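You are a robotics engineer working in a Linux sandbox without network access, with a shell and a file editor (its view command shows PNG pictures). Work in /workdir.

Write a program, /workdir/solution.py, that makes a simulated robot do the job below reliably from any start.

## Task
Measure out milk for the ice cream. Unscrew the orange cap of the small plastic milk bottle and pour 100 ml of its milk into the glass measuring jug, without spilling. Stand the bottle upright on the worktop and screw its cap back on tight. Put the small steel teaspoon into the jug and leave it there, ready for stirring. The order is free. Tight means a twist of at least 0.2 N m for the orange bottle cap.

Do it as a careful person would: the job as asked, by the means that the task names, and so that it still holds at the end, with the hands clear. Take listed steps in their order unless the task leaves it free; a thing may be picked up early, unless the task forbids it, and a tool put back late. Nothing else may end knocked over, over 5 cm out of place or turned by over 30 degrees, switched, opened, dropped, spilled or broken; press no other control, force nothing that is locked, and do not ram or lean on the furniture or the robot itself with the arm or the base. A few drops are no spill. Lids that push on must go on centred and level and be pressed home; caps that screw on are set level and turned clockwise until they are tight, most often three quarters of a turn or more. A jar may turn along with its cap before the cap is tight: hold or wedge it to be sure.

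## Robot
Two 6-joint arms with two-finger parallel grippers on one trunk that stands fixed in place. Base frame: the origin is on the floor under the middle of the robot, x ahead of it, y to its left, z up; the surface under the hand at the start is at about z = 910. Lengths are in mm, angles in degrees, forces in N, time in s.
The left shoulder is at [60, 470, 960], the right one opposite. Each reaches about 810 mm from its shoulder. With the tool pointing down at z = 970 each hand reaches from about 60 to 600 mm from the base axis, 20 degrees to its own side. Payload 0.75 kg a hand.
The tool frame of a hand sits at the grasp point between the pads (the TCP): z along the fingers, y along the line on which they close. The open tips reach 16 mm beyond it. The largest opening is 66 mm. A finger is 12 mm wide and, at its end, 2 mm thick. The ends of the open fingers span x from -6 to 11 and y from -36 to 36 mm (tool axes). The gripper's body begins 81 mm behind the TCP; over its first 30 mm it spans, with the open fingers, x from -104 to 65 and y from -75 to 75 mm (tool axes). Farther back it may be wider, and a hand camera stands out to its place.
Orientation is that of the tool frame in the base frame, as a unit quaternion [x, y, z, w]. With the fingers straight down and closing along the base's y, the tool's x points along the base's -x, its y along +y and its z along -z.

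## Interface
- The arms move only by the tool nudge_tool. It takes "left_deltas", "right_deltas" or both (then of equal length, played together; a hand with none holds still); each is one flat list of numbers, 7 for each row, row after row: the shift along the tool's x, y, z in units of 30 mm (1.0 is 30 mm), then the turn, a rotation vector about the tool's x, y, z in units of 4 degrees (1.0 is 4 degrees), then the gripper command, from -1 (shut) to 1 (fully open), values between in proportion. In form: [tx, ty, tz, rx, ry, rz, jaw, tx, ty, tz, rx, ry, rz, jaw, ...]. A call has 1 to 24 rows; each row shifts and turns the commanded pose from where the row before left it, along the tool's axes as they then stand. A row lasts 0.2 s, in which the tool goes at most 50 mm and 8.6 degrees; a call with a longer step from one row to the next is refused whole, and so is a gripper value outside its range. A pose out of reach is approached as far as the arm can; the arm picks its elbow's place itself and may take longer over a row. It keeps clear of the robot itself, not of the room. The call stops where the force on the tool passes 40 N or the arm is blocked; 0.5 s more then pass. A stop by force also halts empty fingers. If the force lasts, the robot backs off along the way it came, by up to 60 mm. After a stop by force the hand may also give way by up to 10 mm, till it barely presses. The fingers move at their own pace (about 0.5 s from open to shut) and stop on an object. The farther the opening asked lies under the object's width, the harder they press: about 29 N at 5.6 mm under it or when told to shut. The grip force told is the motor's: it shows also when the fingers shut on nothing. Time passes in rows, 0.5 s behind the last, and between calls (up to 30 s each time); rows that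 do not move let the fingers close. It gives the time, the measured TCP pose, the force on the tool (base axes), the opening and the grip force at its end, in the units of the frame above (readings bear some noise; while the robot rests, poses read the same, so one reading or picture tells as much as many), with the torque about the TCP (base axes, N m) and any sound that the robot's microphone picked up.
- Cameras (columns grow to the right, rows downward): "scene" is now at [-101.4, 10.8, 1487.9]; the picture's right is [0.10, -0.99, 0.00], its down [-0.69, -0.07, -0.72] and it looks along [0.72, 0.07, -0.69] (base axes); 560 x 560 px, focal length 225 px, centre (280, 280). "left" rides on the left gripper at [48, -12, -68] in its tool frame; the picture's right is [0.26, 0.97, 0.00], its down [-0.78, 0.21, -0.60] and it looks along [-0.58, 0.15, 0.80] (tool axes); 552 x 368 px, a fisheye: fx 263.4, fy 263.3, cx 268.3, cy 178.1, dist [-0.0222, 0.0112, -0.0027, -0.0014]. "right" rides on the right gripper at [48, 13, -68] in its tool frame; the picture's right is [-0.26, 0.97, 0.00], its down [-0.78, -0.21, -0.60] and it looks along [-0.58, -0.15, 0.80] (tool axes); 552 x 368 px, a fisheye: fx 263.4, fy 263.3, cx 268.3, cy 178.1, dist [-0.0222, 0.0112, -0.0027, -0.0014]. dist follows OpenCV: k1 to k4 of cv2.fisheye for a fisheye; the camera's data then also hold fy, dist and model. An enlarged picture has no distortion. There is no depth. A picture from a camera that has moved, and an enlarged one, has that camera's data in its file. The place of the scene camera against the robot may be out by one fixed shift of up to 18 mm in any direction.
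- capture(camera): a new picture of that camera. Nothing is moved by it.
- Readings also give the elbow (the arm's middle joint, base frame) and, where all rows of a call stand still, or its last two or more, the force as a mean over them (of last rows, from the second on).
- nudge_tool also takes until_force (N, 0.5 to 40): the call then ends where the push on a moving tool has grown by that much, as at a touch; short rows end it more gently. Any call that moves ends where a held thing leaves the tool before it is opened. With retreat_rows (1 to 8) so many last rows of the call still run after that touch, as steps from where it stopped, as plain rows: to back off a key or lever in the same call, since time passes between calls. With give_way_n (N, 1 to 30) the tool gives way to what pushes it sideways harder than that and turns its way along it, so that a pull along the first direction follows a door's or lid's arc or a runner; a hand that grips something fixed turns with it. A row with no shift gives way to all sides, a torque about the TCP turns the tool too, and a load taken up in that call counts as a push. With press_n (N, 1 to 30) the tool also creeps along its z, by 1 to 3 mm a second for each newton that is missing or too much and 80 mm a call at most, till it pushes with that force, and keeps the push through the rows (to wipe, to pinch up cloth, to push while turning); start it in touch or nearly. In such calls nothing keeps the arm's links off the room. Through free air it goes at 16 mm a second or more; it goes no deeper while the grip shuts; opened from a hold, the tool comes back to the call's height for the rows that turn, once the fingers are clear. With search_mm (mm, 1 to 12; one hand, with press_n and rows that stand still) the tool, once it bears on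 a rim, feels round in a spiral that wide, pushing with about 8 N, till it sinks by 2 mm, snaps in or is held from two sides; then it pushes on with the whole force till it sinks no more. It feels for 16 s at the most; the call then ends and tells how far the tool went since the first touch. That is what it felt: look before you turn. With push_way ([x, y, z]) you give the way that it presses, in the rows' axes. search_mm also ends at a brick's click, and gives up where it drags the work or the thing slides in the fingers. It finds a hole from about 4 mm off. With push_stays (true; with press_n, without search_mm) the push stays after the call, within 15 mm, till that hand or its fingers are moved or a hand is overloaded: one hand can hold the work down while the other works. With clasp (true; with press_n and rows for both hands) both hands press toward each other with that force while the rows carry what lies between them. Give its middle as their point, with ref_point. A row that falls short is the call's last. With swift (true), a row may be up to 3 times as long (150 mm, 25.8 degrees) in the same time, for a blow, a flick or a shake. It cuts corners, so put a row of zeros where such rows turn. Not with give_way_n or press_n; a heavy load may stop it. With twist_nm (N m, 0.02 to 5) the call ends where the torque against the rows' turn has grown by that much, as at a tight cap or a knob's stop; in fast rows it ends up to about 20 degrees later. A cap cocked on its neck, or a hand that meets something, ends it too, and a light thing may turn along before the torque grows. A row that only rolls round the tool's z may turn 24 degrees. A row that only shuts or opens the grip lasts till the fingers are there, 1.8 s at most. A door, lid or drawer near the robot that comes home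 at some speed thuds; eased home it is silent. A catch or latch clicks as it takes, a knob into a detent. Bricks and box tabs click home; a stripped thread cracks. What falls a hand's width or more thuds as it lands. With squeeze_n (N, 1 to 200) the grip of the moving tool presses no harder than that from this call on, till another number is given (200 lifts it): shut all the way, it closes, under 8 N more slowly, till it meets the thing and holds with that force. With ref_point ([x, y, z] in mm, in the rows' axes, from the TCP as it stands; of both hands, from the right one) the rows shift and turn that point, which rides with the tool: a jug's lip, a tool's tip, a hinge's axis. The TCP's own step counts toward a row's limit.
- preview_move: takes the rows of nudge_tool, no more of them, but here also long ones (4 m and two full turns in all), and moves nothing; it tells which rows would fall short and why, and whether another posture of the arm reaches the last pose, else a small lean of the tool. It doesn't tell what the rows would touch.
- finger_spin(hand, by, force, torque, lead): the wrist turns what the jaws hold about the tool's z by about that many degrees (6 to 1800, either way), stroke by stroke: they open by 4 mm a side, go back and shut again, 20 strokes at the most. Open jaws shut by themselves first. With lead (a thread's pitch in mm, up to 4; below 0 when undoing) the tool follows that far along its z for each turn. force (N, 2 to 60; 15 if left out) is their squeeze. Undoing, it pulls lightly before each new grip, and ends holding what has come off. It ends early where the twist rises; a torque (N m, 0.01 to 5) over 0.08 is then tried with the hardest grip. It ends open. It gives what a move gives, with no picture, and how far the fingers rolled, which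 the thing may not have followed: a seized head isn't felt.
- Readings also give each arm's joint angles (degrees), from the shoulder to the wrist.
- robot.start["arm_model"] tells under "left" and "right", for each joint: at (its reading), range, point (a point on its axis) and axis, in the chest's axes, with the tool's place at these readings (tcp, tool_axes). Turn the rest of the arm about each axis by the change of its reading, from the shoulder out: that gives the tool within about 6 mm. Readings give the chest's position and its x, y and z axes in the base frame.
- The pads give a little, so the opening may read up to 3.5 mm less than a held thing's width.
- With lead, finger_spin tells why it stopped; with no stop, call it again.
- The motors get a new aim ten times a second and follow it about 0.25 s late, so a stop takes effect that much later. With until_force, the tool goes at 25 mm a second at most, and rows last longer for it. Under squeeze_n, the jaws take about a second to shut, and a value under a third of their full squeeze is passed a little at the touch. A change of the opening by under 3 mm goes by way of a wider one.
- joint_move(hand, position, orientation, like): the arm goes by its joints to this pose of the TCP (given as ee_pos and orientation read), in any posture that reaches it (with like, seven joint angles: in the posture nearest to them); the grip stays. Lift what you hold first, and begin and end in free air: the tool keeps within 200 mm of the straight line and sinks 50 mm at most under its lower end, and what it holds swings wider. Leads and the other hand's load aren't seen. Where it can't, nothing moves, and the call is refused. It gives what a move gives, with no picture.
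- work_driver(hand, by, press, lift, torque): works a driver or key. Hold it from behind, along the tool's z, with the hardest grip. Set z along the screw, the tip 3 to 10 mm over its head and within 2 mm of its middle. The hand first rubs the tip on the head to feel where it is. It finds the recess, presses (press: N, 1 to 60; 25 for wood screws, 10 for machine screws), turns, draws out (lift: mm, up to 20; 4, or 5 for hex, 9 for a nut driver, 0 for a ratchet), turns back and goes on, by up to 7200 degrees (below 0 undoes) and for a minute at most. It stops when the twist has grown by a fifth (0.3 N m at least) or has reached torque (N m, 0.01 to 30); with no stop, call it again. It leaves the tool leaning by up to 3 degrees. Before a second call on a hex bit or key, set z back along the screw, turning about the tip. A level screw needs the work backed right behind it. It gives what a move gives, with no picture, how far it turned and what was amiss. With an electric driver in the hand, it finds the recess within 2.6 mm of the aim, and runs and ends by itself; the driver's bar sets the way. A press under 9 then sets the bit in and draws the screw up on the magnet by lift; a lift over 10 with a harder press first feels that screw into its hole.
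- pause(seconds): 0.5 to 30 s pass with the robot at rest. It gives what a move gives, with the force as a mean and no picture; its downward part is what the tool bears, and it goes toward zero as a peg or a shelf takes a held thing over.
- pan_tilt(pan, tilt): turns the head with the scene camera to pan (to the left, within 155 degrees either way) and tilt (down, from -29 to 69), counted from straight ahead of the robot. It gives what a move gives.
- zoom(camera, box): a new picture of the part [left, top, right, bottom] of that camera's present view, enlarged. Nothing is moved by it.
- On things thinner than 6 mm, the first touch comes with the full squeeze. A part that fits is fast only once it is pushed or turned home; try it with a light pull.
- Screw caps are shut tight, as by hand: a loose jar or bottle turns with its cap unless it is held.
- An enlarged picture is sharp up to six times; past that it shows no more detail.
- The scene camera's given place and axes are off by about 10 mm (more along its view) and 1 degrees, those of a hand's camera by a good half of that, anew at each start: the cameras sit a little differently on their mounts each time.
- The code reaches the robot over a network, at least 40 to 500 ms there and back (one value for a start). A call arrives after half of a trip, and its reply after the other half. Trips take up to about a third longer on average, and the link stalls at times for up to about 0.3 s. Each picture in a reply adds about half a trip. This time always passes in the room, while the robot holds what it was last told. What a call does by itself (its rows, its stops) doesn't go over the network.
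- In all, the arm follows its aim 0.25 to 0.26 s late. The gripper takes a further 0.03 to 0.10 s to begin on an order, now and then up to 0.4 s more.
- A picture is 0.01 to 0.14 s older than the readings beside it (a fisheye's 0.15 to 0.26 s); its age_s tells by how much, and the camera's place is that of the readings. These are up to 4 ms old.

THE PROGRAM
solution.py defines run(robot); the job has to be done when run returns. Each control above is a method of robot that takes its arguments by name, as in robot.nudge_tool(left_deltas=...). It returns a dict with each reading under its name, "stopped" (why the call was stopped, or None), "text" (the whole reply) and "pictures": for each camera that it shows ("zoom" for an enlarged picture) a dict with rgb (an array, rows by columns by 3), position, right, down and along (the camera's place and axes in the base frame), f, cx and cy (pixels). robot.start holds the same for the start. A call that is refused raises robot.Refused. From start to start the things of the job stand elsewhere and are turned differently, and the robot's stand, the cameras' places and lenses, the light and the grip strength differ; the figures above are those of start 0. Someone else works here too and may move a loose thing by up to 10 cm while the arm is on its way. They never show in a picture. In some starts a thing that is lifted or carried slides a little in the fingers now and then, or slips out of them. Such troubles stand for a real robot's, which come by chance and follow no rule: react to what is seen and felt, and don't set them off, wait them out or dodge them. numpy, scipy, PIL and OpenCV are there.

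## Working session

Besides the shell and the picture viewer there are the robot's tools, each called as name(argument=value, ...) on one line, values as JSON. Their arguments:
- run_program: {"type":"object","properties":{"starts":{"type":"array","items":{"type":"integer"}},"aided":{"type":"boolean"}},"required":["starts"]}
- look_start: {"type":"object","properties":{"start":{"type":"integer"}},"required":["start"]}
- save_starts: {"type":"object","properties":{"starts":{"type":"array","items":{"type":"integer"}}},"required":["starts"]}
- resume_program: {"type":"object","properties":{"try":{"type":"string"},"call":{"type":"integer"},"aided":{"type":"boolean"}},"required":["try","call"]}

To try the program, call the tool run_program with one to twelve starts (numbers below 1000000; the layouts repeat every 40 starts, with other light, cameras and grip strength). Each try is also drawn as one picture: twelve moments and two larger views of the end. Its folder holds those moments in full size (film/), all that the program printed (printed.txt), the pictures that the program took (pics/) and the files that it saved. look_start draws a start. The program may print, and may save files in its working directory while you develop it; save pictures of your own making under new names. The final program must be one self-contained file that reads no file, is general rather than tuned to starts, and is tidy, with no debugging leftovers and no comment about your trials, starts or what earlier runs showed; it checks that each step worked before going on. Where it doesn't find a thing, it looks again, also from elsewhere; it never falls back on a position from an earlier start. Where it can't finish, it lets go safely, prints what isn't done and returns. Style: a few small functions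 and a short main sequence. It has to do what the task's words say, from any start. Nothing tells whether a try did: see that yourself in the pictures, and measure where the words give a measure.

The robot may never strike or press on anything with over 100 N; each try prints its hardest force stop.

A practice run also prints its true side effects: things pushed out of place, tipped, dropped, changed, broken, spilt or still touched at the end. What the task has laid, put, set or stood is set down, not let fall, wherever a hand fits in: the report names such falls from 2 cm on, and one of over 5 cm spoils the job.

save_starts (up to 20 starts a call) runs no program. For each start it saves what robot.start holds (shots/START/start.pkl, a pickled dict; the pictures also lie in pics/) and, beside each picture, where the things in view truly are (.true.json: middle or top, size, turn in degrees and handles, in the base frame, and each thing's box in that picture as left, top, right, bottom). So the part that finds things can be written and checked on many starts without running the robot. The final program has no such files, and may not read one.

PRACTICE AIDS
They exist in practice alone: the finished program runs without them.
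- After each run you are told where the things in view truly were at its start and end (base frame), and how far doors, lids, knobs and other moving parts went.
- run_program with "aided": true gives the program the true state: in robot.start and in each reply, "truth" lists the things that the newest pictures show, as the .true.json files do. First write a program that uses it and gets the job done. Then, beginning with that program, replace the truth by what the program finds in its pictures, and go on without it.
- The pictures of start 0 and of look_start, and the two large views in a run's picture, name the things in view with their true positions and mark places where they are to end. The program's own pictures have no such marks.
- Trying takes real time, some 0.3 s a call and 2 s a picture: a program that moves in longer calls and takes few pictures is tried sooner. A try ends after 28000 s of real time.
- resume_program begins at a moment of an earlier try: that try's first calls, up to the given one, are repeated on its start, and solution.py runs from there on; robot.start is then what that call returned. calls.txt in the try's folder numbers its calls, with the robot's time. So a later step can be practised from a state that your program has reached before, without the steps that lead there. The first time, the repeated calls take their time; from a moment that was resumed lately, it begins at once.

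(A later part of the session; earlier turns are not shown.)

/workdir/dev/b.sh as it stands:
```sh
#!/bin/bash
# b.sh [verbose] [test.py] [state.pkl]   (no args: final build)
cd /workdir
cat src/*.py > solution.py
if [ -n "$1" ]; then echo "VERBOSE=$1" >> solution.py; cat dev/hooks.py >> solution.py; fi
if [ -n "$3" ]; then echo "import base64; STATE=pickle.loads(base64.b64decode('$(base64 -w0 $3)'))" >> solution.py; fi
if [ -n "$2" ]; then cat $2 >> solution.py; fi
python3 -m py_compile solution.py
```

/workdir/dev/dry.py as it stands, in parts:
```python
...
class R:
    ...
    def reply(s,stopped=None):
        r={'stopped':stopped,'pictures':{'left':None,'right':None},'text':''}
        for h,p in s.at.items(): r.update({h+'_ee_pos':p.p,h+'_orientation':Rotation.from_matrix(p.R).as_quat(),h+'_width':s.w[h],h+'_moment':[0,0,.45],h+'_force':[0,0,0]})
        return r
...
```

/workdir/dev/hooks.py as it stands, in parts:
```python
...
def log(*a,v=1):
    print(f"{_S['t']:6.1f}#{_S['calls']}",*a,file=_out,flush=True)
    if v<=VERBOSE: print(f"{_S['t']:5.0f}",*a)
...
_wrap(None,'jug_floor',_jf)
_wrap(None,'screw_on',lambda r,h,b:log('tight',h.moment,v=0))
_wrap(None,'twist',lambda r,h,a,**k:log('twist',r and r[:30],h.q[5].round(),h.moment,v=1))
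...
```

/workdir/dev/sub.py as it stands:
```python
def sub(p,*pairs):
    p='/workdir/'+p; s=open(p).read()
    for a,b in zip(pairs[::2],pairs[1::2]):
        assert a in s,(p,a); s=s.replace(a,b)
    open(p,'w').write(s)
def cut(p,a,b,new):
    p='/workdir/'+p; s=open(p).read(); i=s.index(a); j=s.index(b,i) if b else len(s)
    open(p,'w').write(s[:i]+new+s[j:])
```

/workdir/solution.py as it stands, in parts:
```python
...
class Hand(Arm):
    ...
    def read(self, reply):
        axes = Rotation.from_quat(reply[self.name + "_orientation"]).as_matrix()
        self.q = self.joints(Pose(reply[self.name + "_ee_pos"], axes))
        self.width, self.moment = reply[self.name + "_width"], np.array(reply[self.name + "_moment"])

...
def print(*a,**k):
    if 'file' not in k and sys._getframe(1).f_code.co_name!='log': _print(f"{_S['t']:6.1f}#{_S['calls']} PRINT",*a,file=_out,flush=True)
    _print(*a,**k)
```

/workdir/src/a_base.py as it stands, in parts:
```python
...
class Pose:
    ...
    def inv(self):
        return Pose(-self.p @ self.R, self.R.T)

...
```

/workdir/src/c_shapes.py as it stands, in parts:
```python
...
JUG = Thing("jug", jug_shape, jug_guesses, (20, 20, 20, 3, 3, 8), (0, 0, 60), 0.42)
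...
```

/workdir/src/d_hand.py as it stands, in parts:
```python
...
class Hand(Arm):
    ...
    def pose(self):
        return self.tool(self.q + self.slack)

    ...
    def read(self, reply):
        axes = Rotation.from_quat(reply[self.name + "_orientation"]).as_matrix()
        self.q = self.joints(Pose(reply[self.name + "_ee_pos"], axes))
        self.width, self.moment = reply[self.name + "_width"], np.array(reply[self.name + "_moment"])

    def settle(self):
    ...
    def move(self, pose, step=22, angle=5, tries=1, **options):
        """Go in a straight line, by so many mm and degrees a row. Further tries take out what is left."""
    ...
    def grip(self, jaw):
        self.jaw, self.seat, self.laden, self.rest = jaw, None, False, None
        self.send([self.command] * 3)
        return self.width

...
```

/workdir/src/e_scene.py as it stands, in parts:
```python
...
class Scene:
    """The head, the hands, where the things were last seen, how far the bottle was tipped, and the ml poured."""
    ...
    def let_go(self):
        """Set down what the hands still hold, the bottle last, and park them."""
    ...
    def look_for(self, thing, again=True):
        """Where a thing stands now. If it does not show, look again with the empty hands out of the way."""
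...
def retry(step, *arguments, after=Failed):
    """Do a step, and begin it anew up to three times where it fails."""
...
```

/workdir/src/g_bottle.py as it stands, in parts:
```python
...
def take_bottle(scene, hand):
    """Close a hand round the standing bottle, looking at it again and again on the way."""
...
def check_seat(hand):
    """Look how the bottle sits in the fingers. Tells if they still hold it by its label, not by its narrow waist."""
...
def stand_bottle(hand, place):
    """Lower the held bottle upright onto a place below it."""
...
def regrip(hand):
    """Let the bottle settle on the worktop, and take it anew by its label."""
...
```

```bash
cd /workdir && cat > dev/w2.py <<'E'

def test(robot):
    scene=Scene(robot); scene.look_for(JUG); hand=scene.hands[1]
    take_bottle(scene,hand); seat,low=hand.seat,hand.pose
    hand.grip(1); hand.move(low+Z*64,step=5); hand.grip(-1); hand.seat=seat
    hand.aim=hand.q; hand.rest,hand.laden=low,True
    hand.move(low+Z*140,step=10)
    ok=check_seat(hand); log('held',ok,hand.width,hand.seat.inv.p,v=0)
    stand_bottle(hand,(hand.rest@hand.seat).p); log('stood',hand.pose.p,_S['last']['right_force'],v=0)
    regrip(hand); log('regripped',hand.width,hand.seat.inv.p,v=0)
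    retry(lift_bottle,hand); log('lifted',hand.seat.inv.p,v=0)
    scene.let_go()
E
dev/b.sh 0 dev/w2.py
```

```text
(no output)
```

run_program(starts=[29,2], aided=true)

```text
start 29: the program ran to its end; ended at 101 s after 70 calls; force stops 0; side effects: none; picture: runs/058_start29/film.png
truly, at the start (base frame, mm): small milk bottle middle [533.0, -95.0, 1000.0], turned -76.0 degrees; glass measuring jug middle [572.0, 207.0, 968.0], turned -49.0 degrees; quartz worktop top [630.0, 160.0, 910.0], turned -90.0 degrees; teaspoon middle [339.0, 243.0, 917.0], turned -139.0 degrees; top right drawer unit drawer middle [472.0, -506.0, 779.0], slid to 0.0 (shut 0.0, open 475.0); orange bottle cap middle [533.0, -95.0, 1085.0], turned -76.0 degrees
truly, at the end (base frame, mm): small milk bottle middle [532.0, -96.0, 1000.0], turned -76.0 degrees; glass measuring jug middle [572.0, 207.0, 968.0], turned -49.0 degrees; quartz worktop top [630.0, 160.0, 910.0], turned -90.0 degrees; teaspoon middle [339.0, 243.0, 917.0], turned -139.0 degrees; top right drawer unit drawer middle [472.0, -506.0, 779.0], slid to 0.0 (shut 0.0, open 475.0); orange bottle cap middle [532.0, -96.0, 1085.0], turned -75.0 degrees
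truly, parts that move: top right drawer unit drawer slides from 0 (shut) to 475 (open) mm: 0 at the start, 0 to 0 on the way, 0 at the end
   47 held False 43.6 [  3.3   0.  140. ]
   57 stood [ 549.2 -107.7 1044.2] [-0.8, 1.1, 2.5]
   65 regripped 59.1 [ 3.   0.1 65.6]
   71 lifted [ 3.   0.1 65.7]

start 2: the program ran to its end; ended at 108 s after 74 calls; force stops 0; side effects: none; picture: runs/058_start2/film.png
truly, at the start (base frame, mm): small milk bottle middle [490.0, 34.0, 1000.0], turned 94.0 degrees; glass measuring jug middle [673.0, 197.0, 968.0], turned -73.0 degrees; quartz worktop top [680.0, 110.0, 910.0], turned -90.0 degrees; teaspoon middle [338.0, 224.0, 917.0], turned -50.0 degrees; top right drawer unit drawer middle [522.0, -556.0, 779.0], slid to 0.0 (shut 0.0, open 475.0)
truly, at the end (base frame, mm): small milk bottle middle [490.0, 34.0, 1000.0], turned 94.0 degrees; glass measuring jug middle [673.0, 197.0, 968.0], turned -73.0 degrees; quartz worktop top [680.0, 110.0, 910.0], turned -90.0 degrees; teaspoon middle [338.0, 224.0, 917.0], turned -50.0 degrees
truly, parts that move: top right drawer unit drawer slides from 0 (shut) to 475 (open) mm: 0 at the start, 0 to 0 on the way, 0 at the end
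   52 held False 42.9 [  4.   -0.1 140. ]
   62 stood [ 480.9   51.2 1042.7] [-1.1, -1.5, 1.4]
   70 regripped 58.9 [ 3.5 -0.1 67.4]
   77 lifted [ 3.5 -0.1 67.4]
```

```bash
cd /workdir && dev/b.sh && cp solution.py dev/final_v1.py && python3 - <<'E'
import ast,re
s=open('solution.py').read(); t=ast.parse(s)
names=[n.name for n in ast.walk(t) if isinstance(n,(ast.FunctionDef,ast.ClassDef))]+[x.id for n in t.body if isinstance(n,ast.Assign) for g in n.targets for x in ast.walk(g) if isinstance(x,ast.Name)]+[a.asname or a.name for n in t.body if isinstance(n,(ast.Import,ast.ImportFrom)) for a in n.names]
print('unused',[n for n in names if not n.startswith('__') and len(re.findall(r'\b'+n+r'\b',s))<2])
print('attrs unused',[a for a in set(re.findall(r'self\.(\w+)',s)) if len(re.findall(r'\.'+a+r'\b',s))<2])
print('longest',sorted(((n.end_lineno-n.lineno+1,n.name) for n in ast.walk(t) if isinstance(n,ast.FunctionDef)))[-4:],len(s.split('\n')))
print([l for l in s.split('\n') if re.search(r'open\(|truth|pickle|imwrite|debug|trial|\brun \d',l)])
E
grep -n "^#\|  # " solution.py; tail -n 38 solution.py
```

```text
unused ['run']
attrs unused ['learn', 'moment', 'find_mount']
longest [(21, 'spoon_plan'), (22, 'dose'), (22, 'set_cap_on'), (25, 'fit')] 1322
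[]
31:# ---------------------------------------------------------------- geometry
96:# ---------------------------------------------------------------- pictures
207:# ---------------------------------------------------------------- outlines, in each thing's own frame
308:# ---------------------------------------------------------------- finding things
432:# ---------------------------------------------------------------- arms
702:# ---------------------------------------------------------------- the scene
791:# ---------------------------------------------------------------- the teaspoon
927:# ---------------------------------------------------------------- holding the bottle
1059:# ---------------------------------------------------------------- the cap
1060:# A cap's pose is that of the bottle on which it would sit tight.
1196:# ---------------------------------------------------------------- pouring
1287:# ---------------------------------------------------------------- the job
        raise Failed(f"the jug holds only {scene.volume:.0f} ml")


# ---------------------------------------------------------------- the job

def measure_out_milk(scene, to_do):
    jug = scene.look_for(JUG)
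    pourer, helper = sorted(scene.hands, key=lambda hand: gap(hand.shoulder, jug.p))
    bottle = retry(open_bottle, scene, pourer, helper, after=MISHAPS)
    grasp = standing((pourer.pose @ pourer.seat).p, heading(pourer.pose.R[:, 2])) @ SIDE_GRIP
    helper.park()
    try:
        retry(pour_milk, scene, pourer, grasp)
        print(f"The jug holds {scene.volume:.0f} ml.")
        to_do.remove("pour the milk")
    except Failed as reason:
        print(f"Giving up on the milk, as {reason}.")
    retry(screw_on, helper, bottle)
    scene.let_go()
    scene.look_for(BOTTLE)
    to_do.remove("screw the cap back on")


def place_spoon(scene, to_do):
    retry(put_spoon_in_jug, scene, after=MISHAPS)
    to_do.remove("put the teaspoon into the jug")


def run(robot):
    scene, to_do = Scene(robot), ["put the teaspoon into the jug", "pour the milk", "screw the cap back on"]
    for part in (place_spoon, measure_out_milk):
        try:
            part(scene, to_do)
        except (*MISHAPS, robot.Refused) as reason:
            print(f"Giving up, as {reason}.")
            with suppress(*MISHAPS, robot.Refused):
                retry(scene.let_go, after=MISHAPS)
    print("Not done: " + "; ".join(to_do) + "." if to_do else "All done.")
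```

```bash
cd /workdir && python3 - <<'E'
exec(open('dev/sub.py').read())
sub('src/d_hand.py','''        self.width, self.moment = reply[self.name + "_width"], np.array(reply[self.name + "_moment"])
''','''        self.width = reply[self.name + "_width"]
''')
s=open('dev/hooks.py').read().replace("h.moment","_S['last'][h.name+'_moment']"); open('dev/hooks.py','w').write(s)
E
dev/b.sh && cp solution.py dev/final_v1.py && timeout 400 python3 dev/dry.py - "[0]"; grep -c "dev hooks" solution.py
```

```text
The jug holds 96 ml.
All done.
0 134 350 {'arms': '13@screw_on'} 
0
```

run_program(starts=[1003,1046,2009,3012,4015,5021,6025,7026,8027,9030,10034,11041])

```text
start 1003: the program ran to its end; ended at 435 s after 264 calls; force stops 0; side effects: none; picture: runs/059_start1003/film.png
truly, at the start (base frame, mm): small milk bottle middle [426.0, -93.0, 1000.0], turned 88.0 degrees; glass measuring jug middle [595.0, 115.0, 968.0], turned 47.0 degrees; quartz worktop top [630.0, 10.0, 910.0], turned -90.0 degrees; teaspoon middle [371.0, 29.0, 917.0], turned 24.0 degrees; steel pot middle [661.0, 516.0, 1000.0], turned -64.0 degrees; orange bottle cap middle [426.0, -93.0, 1085.0], turned 88.0 degrees; black pot trivet middle [620.0, 600.0, 919.0], turned -90.0 degrees
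truly, at the end (base frame, mm): small milk bottle middle [341.0, -125.0, 1000.0], turned 113.0 degrees; glass measuring jug middle [595.0, 115.0, 968.0], turned 47.0 degrees; quartz worktop top [630.0, 10.0, 910.0], turned -90.0 degrees; teaspoon middle [617.0, 130.0, 958.0], turned 129.0 degrees; orange bottle cap middle [341.0, -125.0, 1085.0], turned 174.0 degrees; steel pot middle [661.0, 516.0, 1000.0], turned -64.0 degrees; black pot trivet middle [620.0, 600.0, 919.0], turned -90.0 degrees; top right drawer unit drawer middle [472.0, -656.0, 779.0], slid to 0.0 (shut 0.0, open 475.0)
truly, parts that move: top right drawer unit drawer slides from 0 (shut) to 475 (open) mm: 0 at the start, 0 to 0 on the way, 0 at the end
The jug holds 95 ml.
All done.

start 1046: the program ran to its end; ended at 433 s after 250 calls; force stops 0; side effects: none; picture: runs/059_start1046/film.png
truly, at the start (base frame, mm): small milk bottle middle [414.0, -130.0, 1000.0], turned -128.0 degrees; glass measuring jug middle [607.0, 61.0, 968.0], turned -75.0 degrees; teaspoon middle [443.0, 217.0, 917.0], turned -111.0 degrees; orange bottle cap middle [414.0, -130.0, 1085.0], turned -128.0 degrees; steel pot middle [661.0, 516.0, 1000.0], turned -64.0 degrees; black pot trivet middle [620.0, 600.0, 919.0], turned -90.0 degrees
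truly, at the end (base frame, mm): small milk bottle middle [374.0, -151.0, 1000.0], turned -127.0 degrees; glass measuring jug middle [607.0, 61.0, 968.0], turned -75.0 degrees; quartz worktop top [630.0, 10.0, 910.0], turned -90.0 degrees; teaspoon middle [618.0, 35.0, 957.0], turned 154.0 degrees; orange bottle cap middle [374.0, -151.0, 1085.0], turned -78.0 degrees; steel pot middle [661.0, 516.0, 1000.0], turned -64.0 degrees; black pot trivet middle [620.0, 600.0, 919.0], turned -90.0 degrees
truly, parts that move: top left drawer unit drawer slides from 0 (shut) to 475 (open) mm: 0 at the start, 0 to 0 on the way, 0 at the end
The jug holds 99 ml.
All done.

start 2009: the program ran to its end; ended at 487 s after 253 calls; force stops 0; side effects: none; picture: runs/059_start2009/film.png
truly, at the start (base frame, mm): small milk bottle middle [504.0, -96.0, 1000.0], turned -57.0 degrees; glass measuring jug middle [614.0, 205.0, 968.0], turned -100.0 degrees; quartz worktop top [630.0, 60.0, 910.0], turned -90.0 degrees; teaspoon middle [379.0, 57.0, 917.0], turned 33.0 degrees; steel pot middle [661.0, 566.0, 1000.0], turned -64.0 degrees; orange bottle cap middle [504.0, -96.0, 1085.0], turned -57.0 degrees; top right drawer unit drawer middle [472.0, -606.0, 779.0], slid to 0.0 (shut 0.0, open 475.0)
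truly, at the end (base frame, mm): small milk bottle middle [368.0, -117.0, 1000.0], turned -51.0 degrees; glass measuring jug middle [614.0, 205.0, 968.0], turned -100.0 degrees; quartz worktop top [630.0, 60.0, 910.0], turned -90.0 degrees; teaspoon middle [612.0, 175.0, 957.0], turned 128.0 degrees; orange bottle cap middle [368.0, -117.0, 1085.0], turned -13.0 degrees; steel pot middle [661.0, 566.0, 1000.0], turned -64.0 degrees; top right drawer unit drawer middle [472.0, -606.0, 779.0], slid to 0.0 (shut 0.0, open 475.0); black pot trivet middle [620.0, 650.0, 919.0], turned -90.0 degrees
truly, parts that move: top right drawer unit drawer slides from 0 (shut) to 475 (open) mm: 0 at the start, 0 to 0 on the way, 0 at the end
The jug holds 96 ml.
All done.

start 3012: the program ran to its end; ended at 658 s after 433 calls; force stops 0; side effects: none; picture: runs/059_start3012/film.png
truly, at the start (base frame, mm): small milk bottle middle [478.0, -71.0, 1000.0], turned -77.0 degrees; glass measuring jug middle [618.0, 130.0, 968.0], turned -67.0 degrees; quartz worktop top [630.0, 60.0, 910.0], turned -90.0 degrees; teaspoon middle [409.0, 276.0, 917.0], turned -43.0 degrees; steel pot middle [661.0, 566.0, 1000.0], turned -64.0 degrees; black pot trivet middle [620.0, 650.0, 919.0], turned -90.0 degrees; top right drawer unit drawer middle [472.0, -606.0, 779.0], slid to 0.0 (shut 0.0, open 475.0); orange bottle cap middle [478.0, -71.0, 1085.0], turned -77.0 degrees
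truly, at the end (base frame, mm): small milk bottle middle [376.0, -111.0, 1000.0], turned -76.0 degrees; glass measuring jug middle [617.0, 130.0, 968.0], turned -68.0 degrees; quartz worktop top [630.0, 60.0, 910.0], turned -90.0 degrees; teaspoon middle [632.0, 111.0, 957.0], turned 173.0 degrees; orange bottle cap middle [376.0, -111.0, 1085.0], turned -25.0 degrees; steel pot middle [661.0, 566.0, 1000.0], turned -64.0 degrees; top right drawer unit drawer middle [472.0, -606.0, 779.0], slid to 0.0 (shut 0.0, open 475.0); black pot trivet middle [620.0, 650.0, 919.0], turned -90.0 degrees
truly, parts that move: top right drawer unit drawer slides from 0 (shut) to 475 (open) mm: 0 at the start, 0 to 0 on the way, 0 at the end; top left drawer unit drawer slides from 0 (shut) to 475 (open) mm: 0 at the start, 0 to 0 on the way, 0 at the end
The jug holds 98 ml.
All done.

start 4015: the program ran to its end; ended at 451 s after 276 calls; force stops 0; side effects: none; picture: runs/059_start4015/film.png
truly, at the start (base frame, mm): small milk bottle middle [630.0, -294.0, 1000.0], turned -89.0 degrees; glass measuring jug middle [606.0, -120.0, 968.0], turned -111.0 degrees; quartz worktop top [680.0, -190.0, 910.0], turned -90.0 degrees; teaspoon middle [414.0, 29.0, 917.0], turned -163.0 degrees; orange bottle cap middle [630.0, -294.0, 1085.0], turned -89.0 degrees; kitchen scale tare button middle [574.0, 630.0, 929.0], slid to -0.0 (shut 0.0, open 2.0); steel pot middle [711.0, 316.0, 1000.0], turned -64.0 degrees; top left drawer unit drawer middle [522.0, 472.0, 779.0], slid to 0.0 (shut 0.0, open 475.0); black pot trivet middle [670.0, 400.0, 919.0], turned -90.0 degrees
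truly, at the end (base frame, mm): small milk bottle middle [337.0, 109.0, 1000.0], turned -56.0 degrees; glass measuring jug middle [606.0, -120.0, 968.0], turned -111.0 degrees; quartz worktop top [680.0, -190.0, 910.0], turned -90.0 degrees; teaspoon middle [603.0, -145.0, 957.0], turned -176.0 degrees; orange bottle cap middle [337.0, 109.0, 1085.0], turned -7.0 degrees; steel pot middle [711.0, 316.0, 1000.0], turned -64.0 degrees; top left drawer unit drawer middle [522.0, 472.0, 779.0], slid to 0.0 (shut 0.0, open 475.0); black pot trivet middle [670.0, 400.0, 919.0], turned -90.0 degrees
truly, parts that move: kitchen scale tare button slides from 0 (shut) to 2 (open) mm: -0 at the start, -0 to -0 on the way, -0 at the end; top left drawer unit drawer slides from 0 (shut) to 475 (open) mm: 0 at the start, 0 to 0 on the way, 0 at the end; left base cupboard door turns from 0 (shut) to 108 (open) degrees: 0 at the start, 0 to 0 on the way, 0 at the end
The jug holds 103 ml.
All done.

start 5021: the program ran to its end; ended at 484 s after 254 calls; force stops 0; side effects: none; picture: runs/059_start5021/film.png
truly, at the start (base frame, mm): small milk bottle middle [485.0, -122.0, 1000.0], turned 122.0 degrees; glass measuring jug middle [626.0, 143.0, 968.0], turned -5.0 degrees; quartz worktop top [630.0, -40.0, 910.0], turned -90.0 degrees; teaspoon middle [332.0, 182.0, 917.0], turned 176.0 degrees; steel pot middle [661.0, 466.0, 1000.0], turned -64.0 degrees; orange bottle cap middle [485.0, -122.0, 1085.0], turned 122.0 degrees; top left drawer unit drawer middle [472.0, 622.0, 779.0], slid to 0.0 (shut 0.0, open 475.0)
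truly, at the end (base frame, mm): small milk bottle middle [352.0, -127.0, 1000.0], turned 129.0 degrees; glass measuring jug middle [626.0, 143.0, 968.0], turned -5.0 degrees; quartz worktop top [630.0, -40.0, 910.0], turned -90.0 degrees; teaspoon middle [654.0, 136.0, 957.0], turned 131.0 degrees; orange bottle cap middle [352.0, -127.0, 1085.0], turned 178.0 degrees; steel pot middle [661.0, 466.0, 1000.0], turned -64.0 degrees; top left drawer unit drawer middle [472.0, 622.0, 779.0], slid to 0.0 (shut 0.0, open 475.0)
truly, parts that move: top left drawer unit drawer slides from 0 (shut) to 475 (open) mm: 0 at the start, 0 to 0 on the way, 0 at the end; left base cupboard door turns from 0 (shut) to 108 (open) degrees: 0 at the start, 0 to 0 on the way, 0 at the end; kitchen scale tare button slides from 0 (shut) to 2 (open) mm: -0 at the start, -0 to -0 on the way, -0 at the end
The jug holds 100 ml.
All done.

start 6025: the program ran to its end; ended at 448 s after 265 calls; force stops 0; side effects: none; picture: runs/059_start6025/film.png
truly, at the start (base frame, mm): small milk bottle middle [597.0, -138.0, 1000.0], turned -32.0 degrees; glass measuring jug middle [626.0, 64.0, 968.0], turned -95.0 degrees; quartz worktop top [630.0, -40.0, 910.0], turned -90.0 degrees; teaspoon middle [404.0, 44.0, 917.0], turned 53.0 degrees; steel pot middle [661.0, 466.0, 1000.0], turned -64.0 degrees; top left drawer unit drawer middle [472.0, 622.0, 779.0], slid to 0.0 (shut 0.0, open 475.0); orange bottle cap middle [597.0, -138.0, 1085.0], turned -32.0 degrees
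truly, at the end (base frame, mm): small milk bottle middle [348.0, -145.0, 1000.0], turned -16.0 degrees; glass measuring jug middle [626.0, 64.0, 968.0], turned -95.0 degrees; quartz worktop top [630.0, -40.0, 910.0], turned -90.0 degrees; teaspoon middle [626.0, 34.0, 957.0], turned 126.0 degrees; orange bottle cap middle [348.0, -145.0, 1085.0], turned 33.0 degrees; steel pot middle [661.0, 466.0, 1000.0], turned -64.0 degrees; black pot trivet middle [620.0, 550.0, 919.0], turned -90.0 degrees
truly, parts that move: top left drawer unit drawer slides from 0 (shut) to 475 (open) mm: 0 at the start, 0 to 0 on the way, 0 at the end; left base cupboard door turns from 0 (shut) to 108 (open) degrees: 0 at the start, 0 to 0 on the way, 0 at the end
The jug holds 98 ml.
All done.

start 7026: the program ran to its end; ended at 518 s after 312 calls; force stops 0; side effects: none; picture: runs/059_start7026/film.png
truly, at the start (base frame, mm): small milk bottle middle [414.0, -201.0, 1000.0], turned -76.0 degrees; glass measuring jug middle [580.0, -64.0, 968.0], turned 11.0 degrees; quartz worktop top [630.0, -40.0, 910.0], turned -90.0 degrees; teaspoon middle [377.0, 169.0, 917.0], turned -104.0 degrees; orange bottle cap middle [414.0, -201.0, 1085.0], turned -76.0 degrees; steel pot middle [661.0, 466.0, 1000.0], turned -64.0 degrees; black pot trivet middle [620.0, 550.0, 919.0], turned -90.0 degrees; top left drawer unit drawer middle [472.0, 622.0, 779.0], slid to 0.0 (shut 0.0, open 475.0)
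truly, at the end (base frame, mm): small milk bottle middle [366.0, 131.0, 1000.0], turned -63.0 degrees; glass measuring jug middle [580.0, -64.0, 968.0], turned 12.0 degrees; quartz worktop top [630.0, -40.0, 910.0], turned -90.0 degrees; orange bottle cap middle [366.0, 131.0, 1085.0], turned -9.0 degrees; steel pot middle [661.0, 466.0, 1000.0], turned -64.0 degrees; black pot trivet middle [620.0, 550.0, 919.0], turned -90.0 degrees; top left drawer unit drawer middle [472.0, 622.0, 779.0], slid to 0.0 (shut 0.0, open 475.0)
truly, parts that move: top left drawer unit drawer slides from 0 (shut) to 475 (open) mm: 0 at the start, 0 to 0 on the way, 0 at the end; left base cupboard door turns from 0 (shut) to 108 (open) degrees: 0 at the start, 0 to 0 on the way, 0 at the end; kitchen scale tare button slides from 0 (shut) to 2 (open) mm: -0 at the start, -0 to -0 on the way, -0 at the end
Trying again, as the teaspoon was not in the fingers.
The jug holds 102 ml.
All done.

start 8027: the program ran to its end; ended at 417 s after 251 calls; force stops 0; side effects: none; picture: runs/059_start8027/film.png
truly, at the start (base frame, mm): small milk bottle middle [653.0, -325.0, 1000.0], turned 140.0 degrees; glass measuring jug middle [645.0, -82.0, 968.0], turned 92.0 degrees; quartz worktop top [630.0, -240.0, 910.0], turned -90.0 degrees; teaspoon middle [339.0, -199.0, 917.0], turned -65.0 degrees; kitchen scale tare button middle [524.0, 580.0, 929.0], slid to -0.0 (shut 0.0, open 2.0); orange bottle cap middle [653.0, -325.0, 1085.0], turned 140.0 degrees; steel pot middle [661.0, 266.0, 1000.0], turned -64.0 degrees; short wooden spoon middle [610.0, 512.0, 918.0], turned 0.0 degrees; top left drawer unit drawer middle [472.0, 422.0, 779.0], slid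 to 0.0 (shut 0.0, open 475.0); kitchen scale middle [610.0, 635.0, 919.0], turned -90.0 degrees
truly, at the end (base frame, mm): small milk bottle middle [360.0, 119.0, 1000.0], turned -174.0 degrees; glass measuring jug middle [645.0, -82.0, 968.0], turned 92.0 degrees; quartz worktop top [630.0, -240.0, 910.0], turned -90.0 degrees; teaspoon middle [649.0, -56.0, 957.0], turned -154.0 degrees; orange bottle cap middle [360.0, 119.0, 1085.0], turned -124.0 degrees; steel pot middle [661.0, 266.0, 1000.0], turned -64.0 degrees; short wooden spoon middle [610.0, 512.0, 918.0], turned 0.0 degrees; black pot trivet middle [620.0, 350.0, 919.0], turned -90.0 degrees; top left drawer unit drawer middle [472.0, 422.0, 779.0], slid to 0.0 (shut 0.0, open 475.0); kitchen scale middle [610.0, 635.0, 919.0], turned -90.0 degrees
truly, parts that move: kitchen scale tare button slides from 0 (shut) to 2 (open) mm: -0 at the start, -0 to -0 on the way, -0 at the end; top left drawer unit drawer slides from 0 (shut) to 475 (open) mm: 0 at the start, 0 to 0 on the way, 0 at the end; left base cupboard door turns from 0 (shut) to 108 (open) degrees: 0 at the start, 0 to 0 on the way, 0 at the end
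The jug holds 99 ml.
All done.

start 9030: the program ran to its end; ended at 682 s after 415 calls; force stops 0; side effects: none; picture: runs/059_start9030/film.png
truly, at the start (base frame, mm): small milk bottle middle [608.0, -240.0, 1000.0], turned 154.0 degrees; glass measuring jug middle [626.0, -13.0, 968.0], turned -97.0 degrees; quartz worktop top [630.0, -140.0, 910.0], turned -90.0 degrees; teaspoon middle [448.0, 68.0, 917.0], turned -100.0 degrees; kitchen scale tare button middle [524.0, 680.0, 929.0], slid to -0.0 (shut 0.0, open 2.0); steel pot middle [661.0, 366.0, 1000.0], turned -64.0 degrees; orange bottle cap middle [608.0, -240.0, 1085.0], turned 154.0 degrees; top left drawer unit drawer middle [472.0, 522.0, 779.0], slid to 0.0 (shut 0.0, open 475.0); short wooden spoon middle [610.0, 612.0, 918.0], turned 0.0 degrees
truly, at the end (base frame, mm): small milk bottle middle [342.0, 113.0, 1000.0], turned -173.0 degrees; glass measuring jug middle [622.0, -7.0, 968.0], turned -96.0 degrees; quartz worktop top [630.0, -140.0, 910.0], turned -90.0 degrees; teaspoon middle [620.0, -39.0, 958.0], turned 140.0 degrees; orange bottle cap middle [342.0, 113.0, 1085.0], turned -108.0 degrees; steel pot middle [661.0, 366.0, 1000.0], turned -64.0 degrees; black pot trivet middle [620.0, 450.0, 919.0], turned -90.0 degrees; top left drawer unit drawer middle [472.0, 522.0, 779.0], slid to 0.0 (shut 0.0, open 475.0); short wooden spoon middle [610.0, 612.0, 918.0], turned 0.0 degrees
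truly, parts that move: kitchen scale tare button slides from 0 (shut) to 2 (open) mm: -0 at the start, -0 to -0 on the way, -0 at the end; top left drawer unit drawer slides from 0 (shut) to 475 (open) mm: 0 at the start, 0 to 0 on the way, 0 at the end; left base cupboard door turns from 0 (shut) to 108 (open) degrees: 0 at the start, 0 to 0 on the way, 0 at the end
Trying again, as the left hand lost its hold.
Trying again, as the left hand lost its hold.
Trying again, as the hand did not see the teaspoon.
The jug holds 103 ml.
Trying again, as the bottle's neck was not seen.
All done.

start 10034: the program ran to its end; ended at 517 s after 286 calls; force stops 0; side effects: none; picture: runs/059_start10034/film.png
truly, at the start (base frame, mm): small milk bottle middle [447.0, -234.0, 1000.0], turned -129.0 degrees; glass measuring jug middle [579.0, -25.0, 968.0], turned 147.0 degrees; quartz worktop top [630.0, 10.0, 910.0], turned -90.0 degrees; teaspoon middle [488.0, 238.0, 917.0], turned -163.0 degrees; orange bottle cap middle [447.0, -234.0, 1085.0], turned -129.0 degrees; steel pot middle [661.0, 516.0, 1000.0], turned -64.0 degrees; black pot trivet middle [620.0, 600.0, 919.0], turned -90.0 degrees
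truly, at the end (base frame, mm): small milk bottle middle [348.0, 126.0, 1000.0], turned -96.0 degrees; glass measuring jug middle [579.0, -25.0, 968.0], turned 146.0 degrees; quartz worktop top [630.0, 10.0, 910.0], turned -90.0 degrees; teaspoon middle [563.0, -16.0, 958.0], turned 112.0 degrees; orange bottle cap middle [348.0, 126.0, 1085.0], turned -47.0 degrees; steel pot middle [661.0, 516.0, 1000.0], turned -64.0 degrees
truly, parts that move: top left drawer unit drawer slides from 0 (shut) to 475 (open) mm: 0 at the start, 0 to 0 on the way, 0 at the end
The jug holds 102 ml.
All done.

start 11041: the program ran to its end; ended at 571 s after 334 calls; force stops 0; side effects: none; picture: runs/059_start11041/film.png
truly, at the start (base frame, mm): small milk bottle middle [538.0, -357.0, 1000.0], turned 29.0 degrees; glass measuring jug middle [589.0, -43.0, 968.0], turned -93.0 degrees; teaspoon middle [406.0, 71.0, 917.0], turned 154.0 degrees; orange bottle cap middle [538.0, -357.0, 1085.0], turned 29.0 degrees; steel pot middle [661.0, 416.0, 1000.0], turned -64.0 degrees; black pot trivet middle [620.0, 500.0, 919.0], turned -90.0 degrees; top left drawer unit drawer middle [472.0, 572.0, 779.0], slid to 0.0 (shut 0.0, open 475.0); short wooden spoon middle [610.0, 662.0, 918.0], turned 0.0 degrees
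truly, at the end (base frame, mm): small milk bottle middle [366.0, 156.0, 1000.0], turned 79.0 degrees; glass measuring jug middle [589.0, -43.0, 968.0], turned -93.0 degrees; teaspoon middle [593.0, -65.0, 957.0], turned -161.0 degrees; orange bottle cap middle [366.0, 156.0, 1085.0], turned 128.0 degrees; steel pot middle [661.0, 416.0, 1000.0], turned -64.0 degrees; black pot trivet middle [620.0, 500.0, 919.0], turned -90.0 degrees; top left drawer unit drawer middle [472.0, 572.0, 779.0], slid to 0.0 (shut 0.0, open 475.0)
truly, parts that move: top left drawer unit drawer slides from 0 (shut) to 475 (open) mm: 0 at the start, 0 to 0 on the way, 0 at the end; left base cupboard door turns from 0 (shut) to 108 (open) degrees: 0 at the start, 0 to 0 on the way, 0 at the end; kitchen scale tare button slides from 0 (shut) to 2 (open) mm: -0 at the start, -0 to -0 on the way, -0 at the end
The jug holds 99 ml.
All done.
```

```bash
cd /workdir; ls; cmp solution.py dev/final_v1.py && echo same; wc solution.py; ls runs | tail -30
```

```text
__pycache__
dev
pics
runs
shots
solution.py
src
start0
tab.py
same
 1321  7693 60058 solution.py
056_start181
056_start184
056_start186
056_start187
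056_start188
056_start189
056_start191
056_start193
056_start194
056_start196
056_start197
056_start198
057_start189
057_start199
057_start201
057_start204
058_start2
058_start29
059_start1003
059_start10034
059_start1046
059_start11041
059_start2009
059_start3012
059_start4015
059_start5021
059_start6025
059_start7026
059_start8027
059_start9030
```

```bash
cd /workdir; for d in runs/059_*; do echo "== $d"; ls $d; cat $d/printed.txt | tail -12; done
```

```text
== runs/059_start1003
calls.txt
film
film.png
pics
printed.txt
solution.py
The jug holds 95 ml.
All done.
== runs/059_start10034
calls.txt
film
film.png
pics
printed.txt
solution.py
The jug holds 102 ml.
All done.
== runs/059_start1046
calls.txt
film
film.png
pics
printed.txt
solution.py
The jug holds 99 ml.
All done.
== runs/059_start11041
calls.txt
film
film.png
pics
printed.txt
solution.py
The jug holds 99 ml.
All done.
== runs/059_start2009
calls.txt
film
film.png
pics
printed.txt
solution.py
The jug holds 96 ml.
All done.
== runs/059_start3012
calls.txt
film
film.png
pics
printed.txt
solution.py
The jug holds 98 ml.
All done.
== runs/059_start4015
calls.txt
film
film.png
pics
printed.txt
solution.py
The jug holds 103 ml.
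All done.
== runs/059_start5021
calls.txt
film
film.png
pics
printed.txt
solution.py
The jug holds 100 ml.
All done.
== runs/059_start6025
calls.txt
film
film.png
pics
printed.txt
solution.py
The jug holds 98 ml.
All done.
== runs/059_start7026
calls.txt
film
film.png
pics
printed.txt
solution.py
Trying again, as the teaspoon was not in the fingers.
The jug holds 102 ml.
All done.
== runs/059_start8027
calls.txt
film
film.png
pics
printed.txt
solution.py
The jug holds 99 ml.
All done.
== runs/059_start9030
calls.txt
film
film.png
pics
printed.txt
solution.py
Trying again, as the left hand lost its hold.
Trying again, as the left hand lost its hold.
Trying again, as the hand did not see the teaspoon.
The jug holds 103 ml.
Trying again, as the bottle's neck was not seen.
All done.
```

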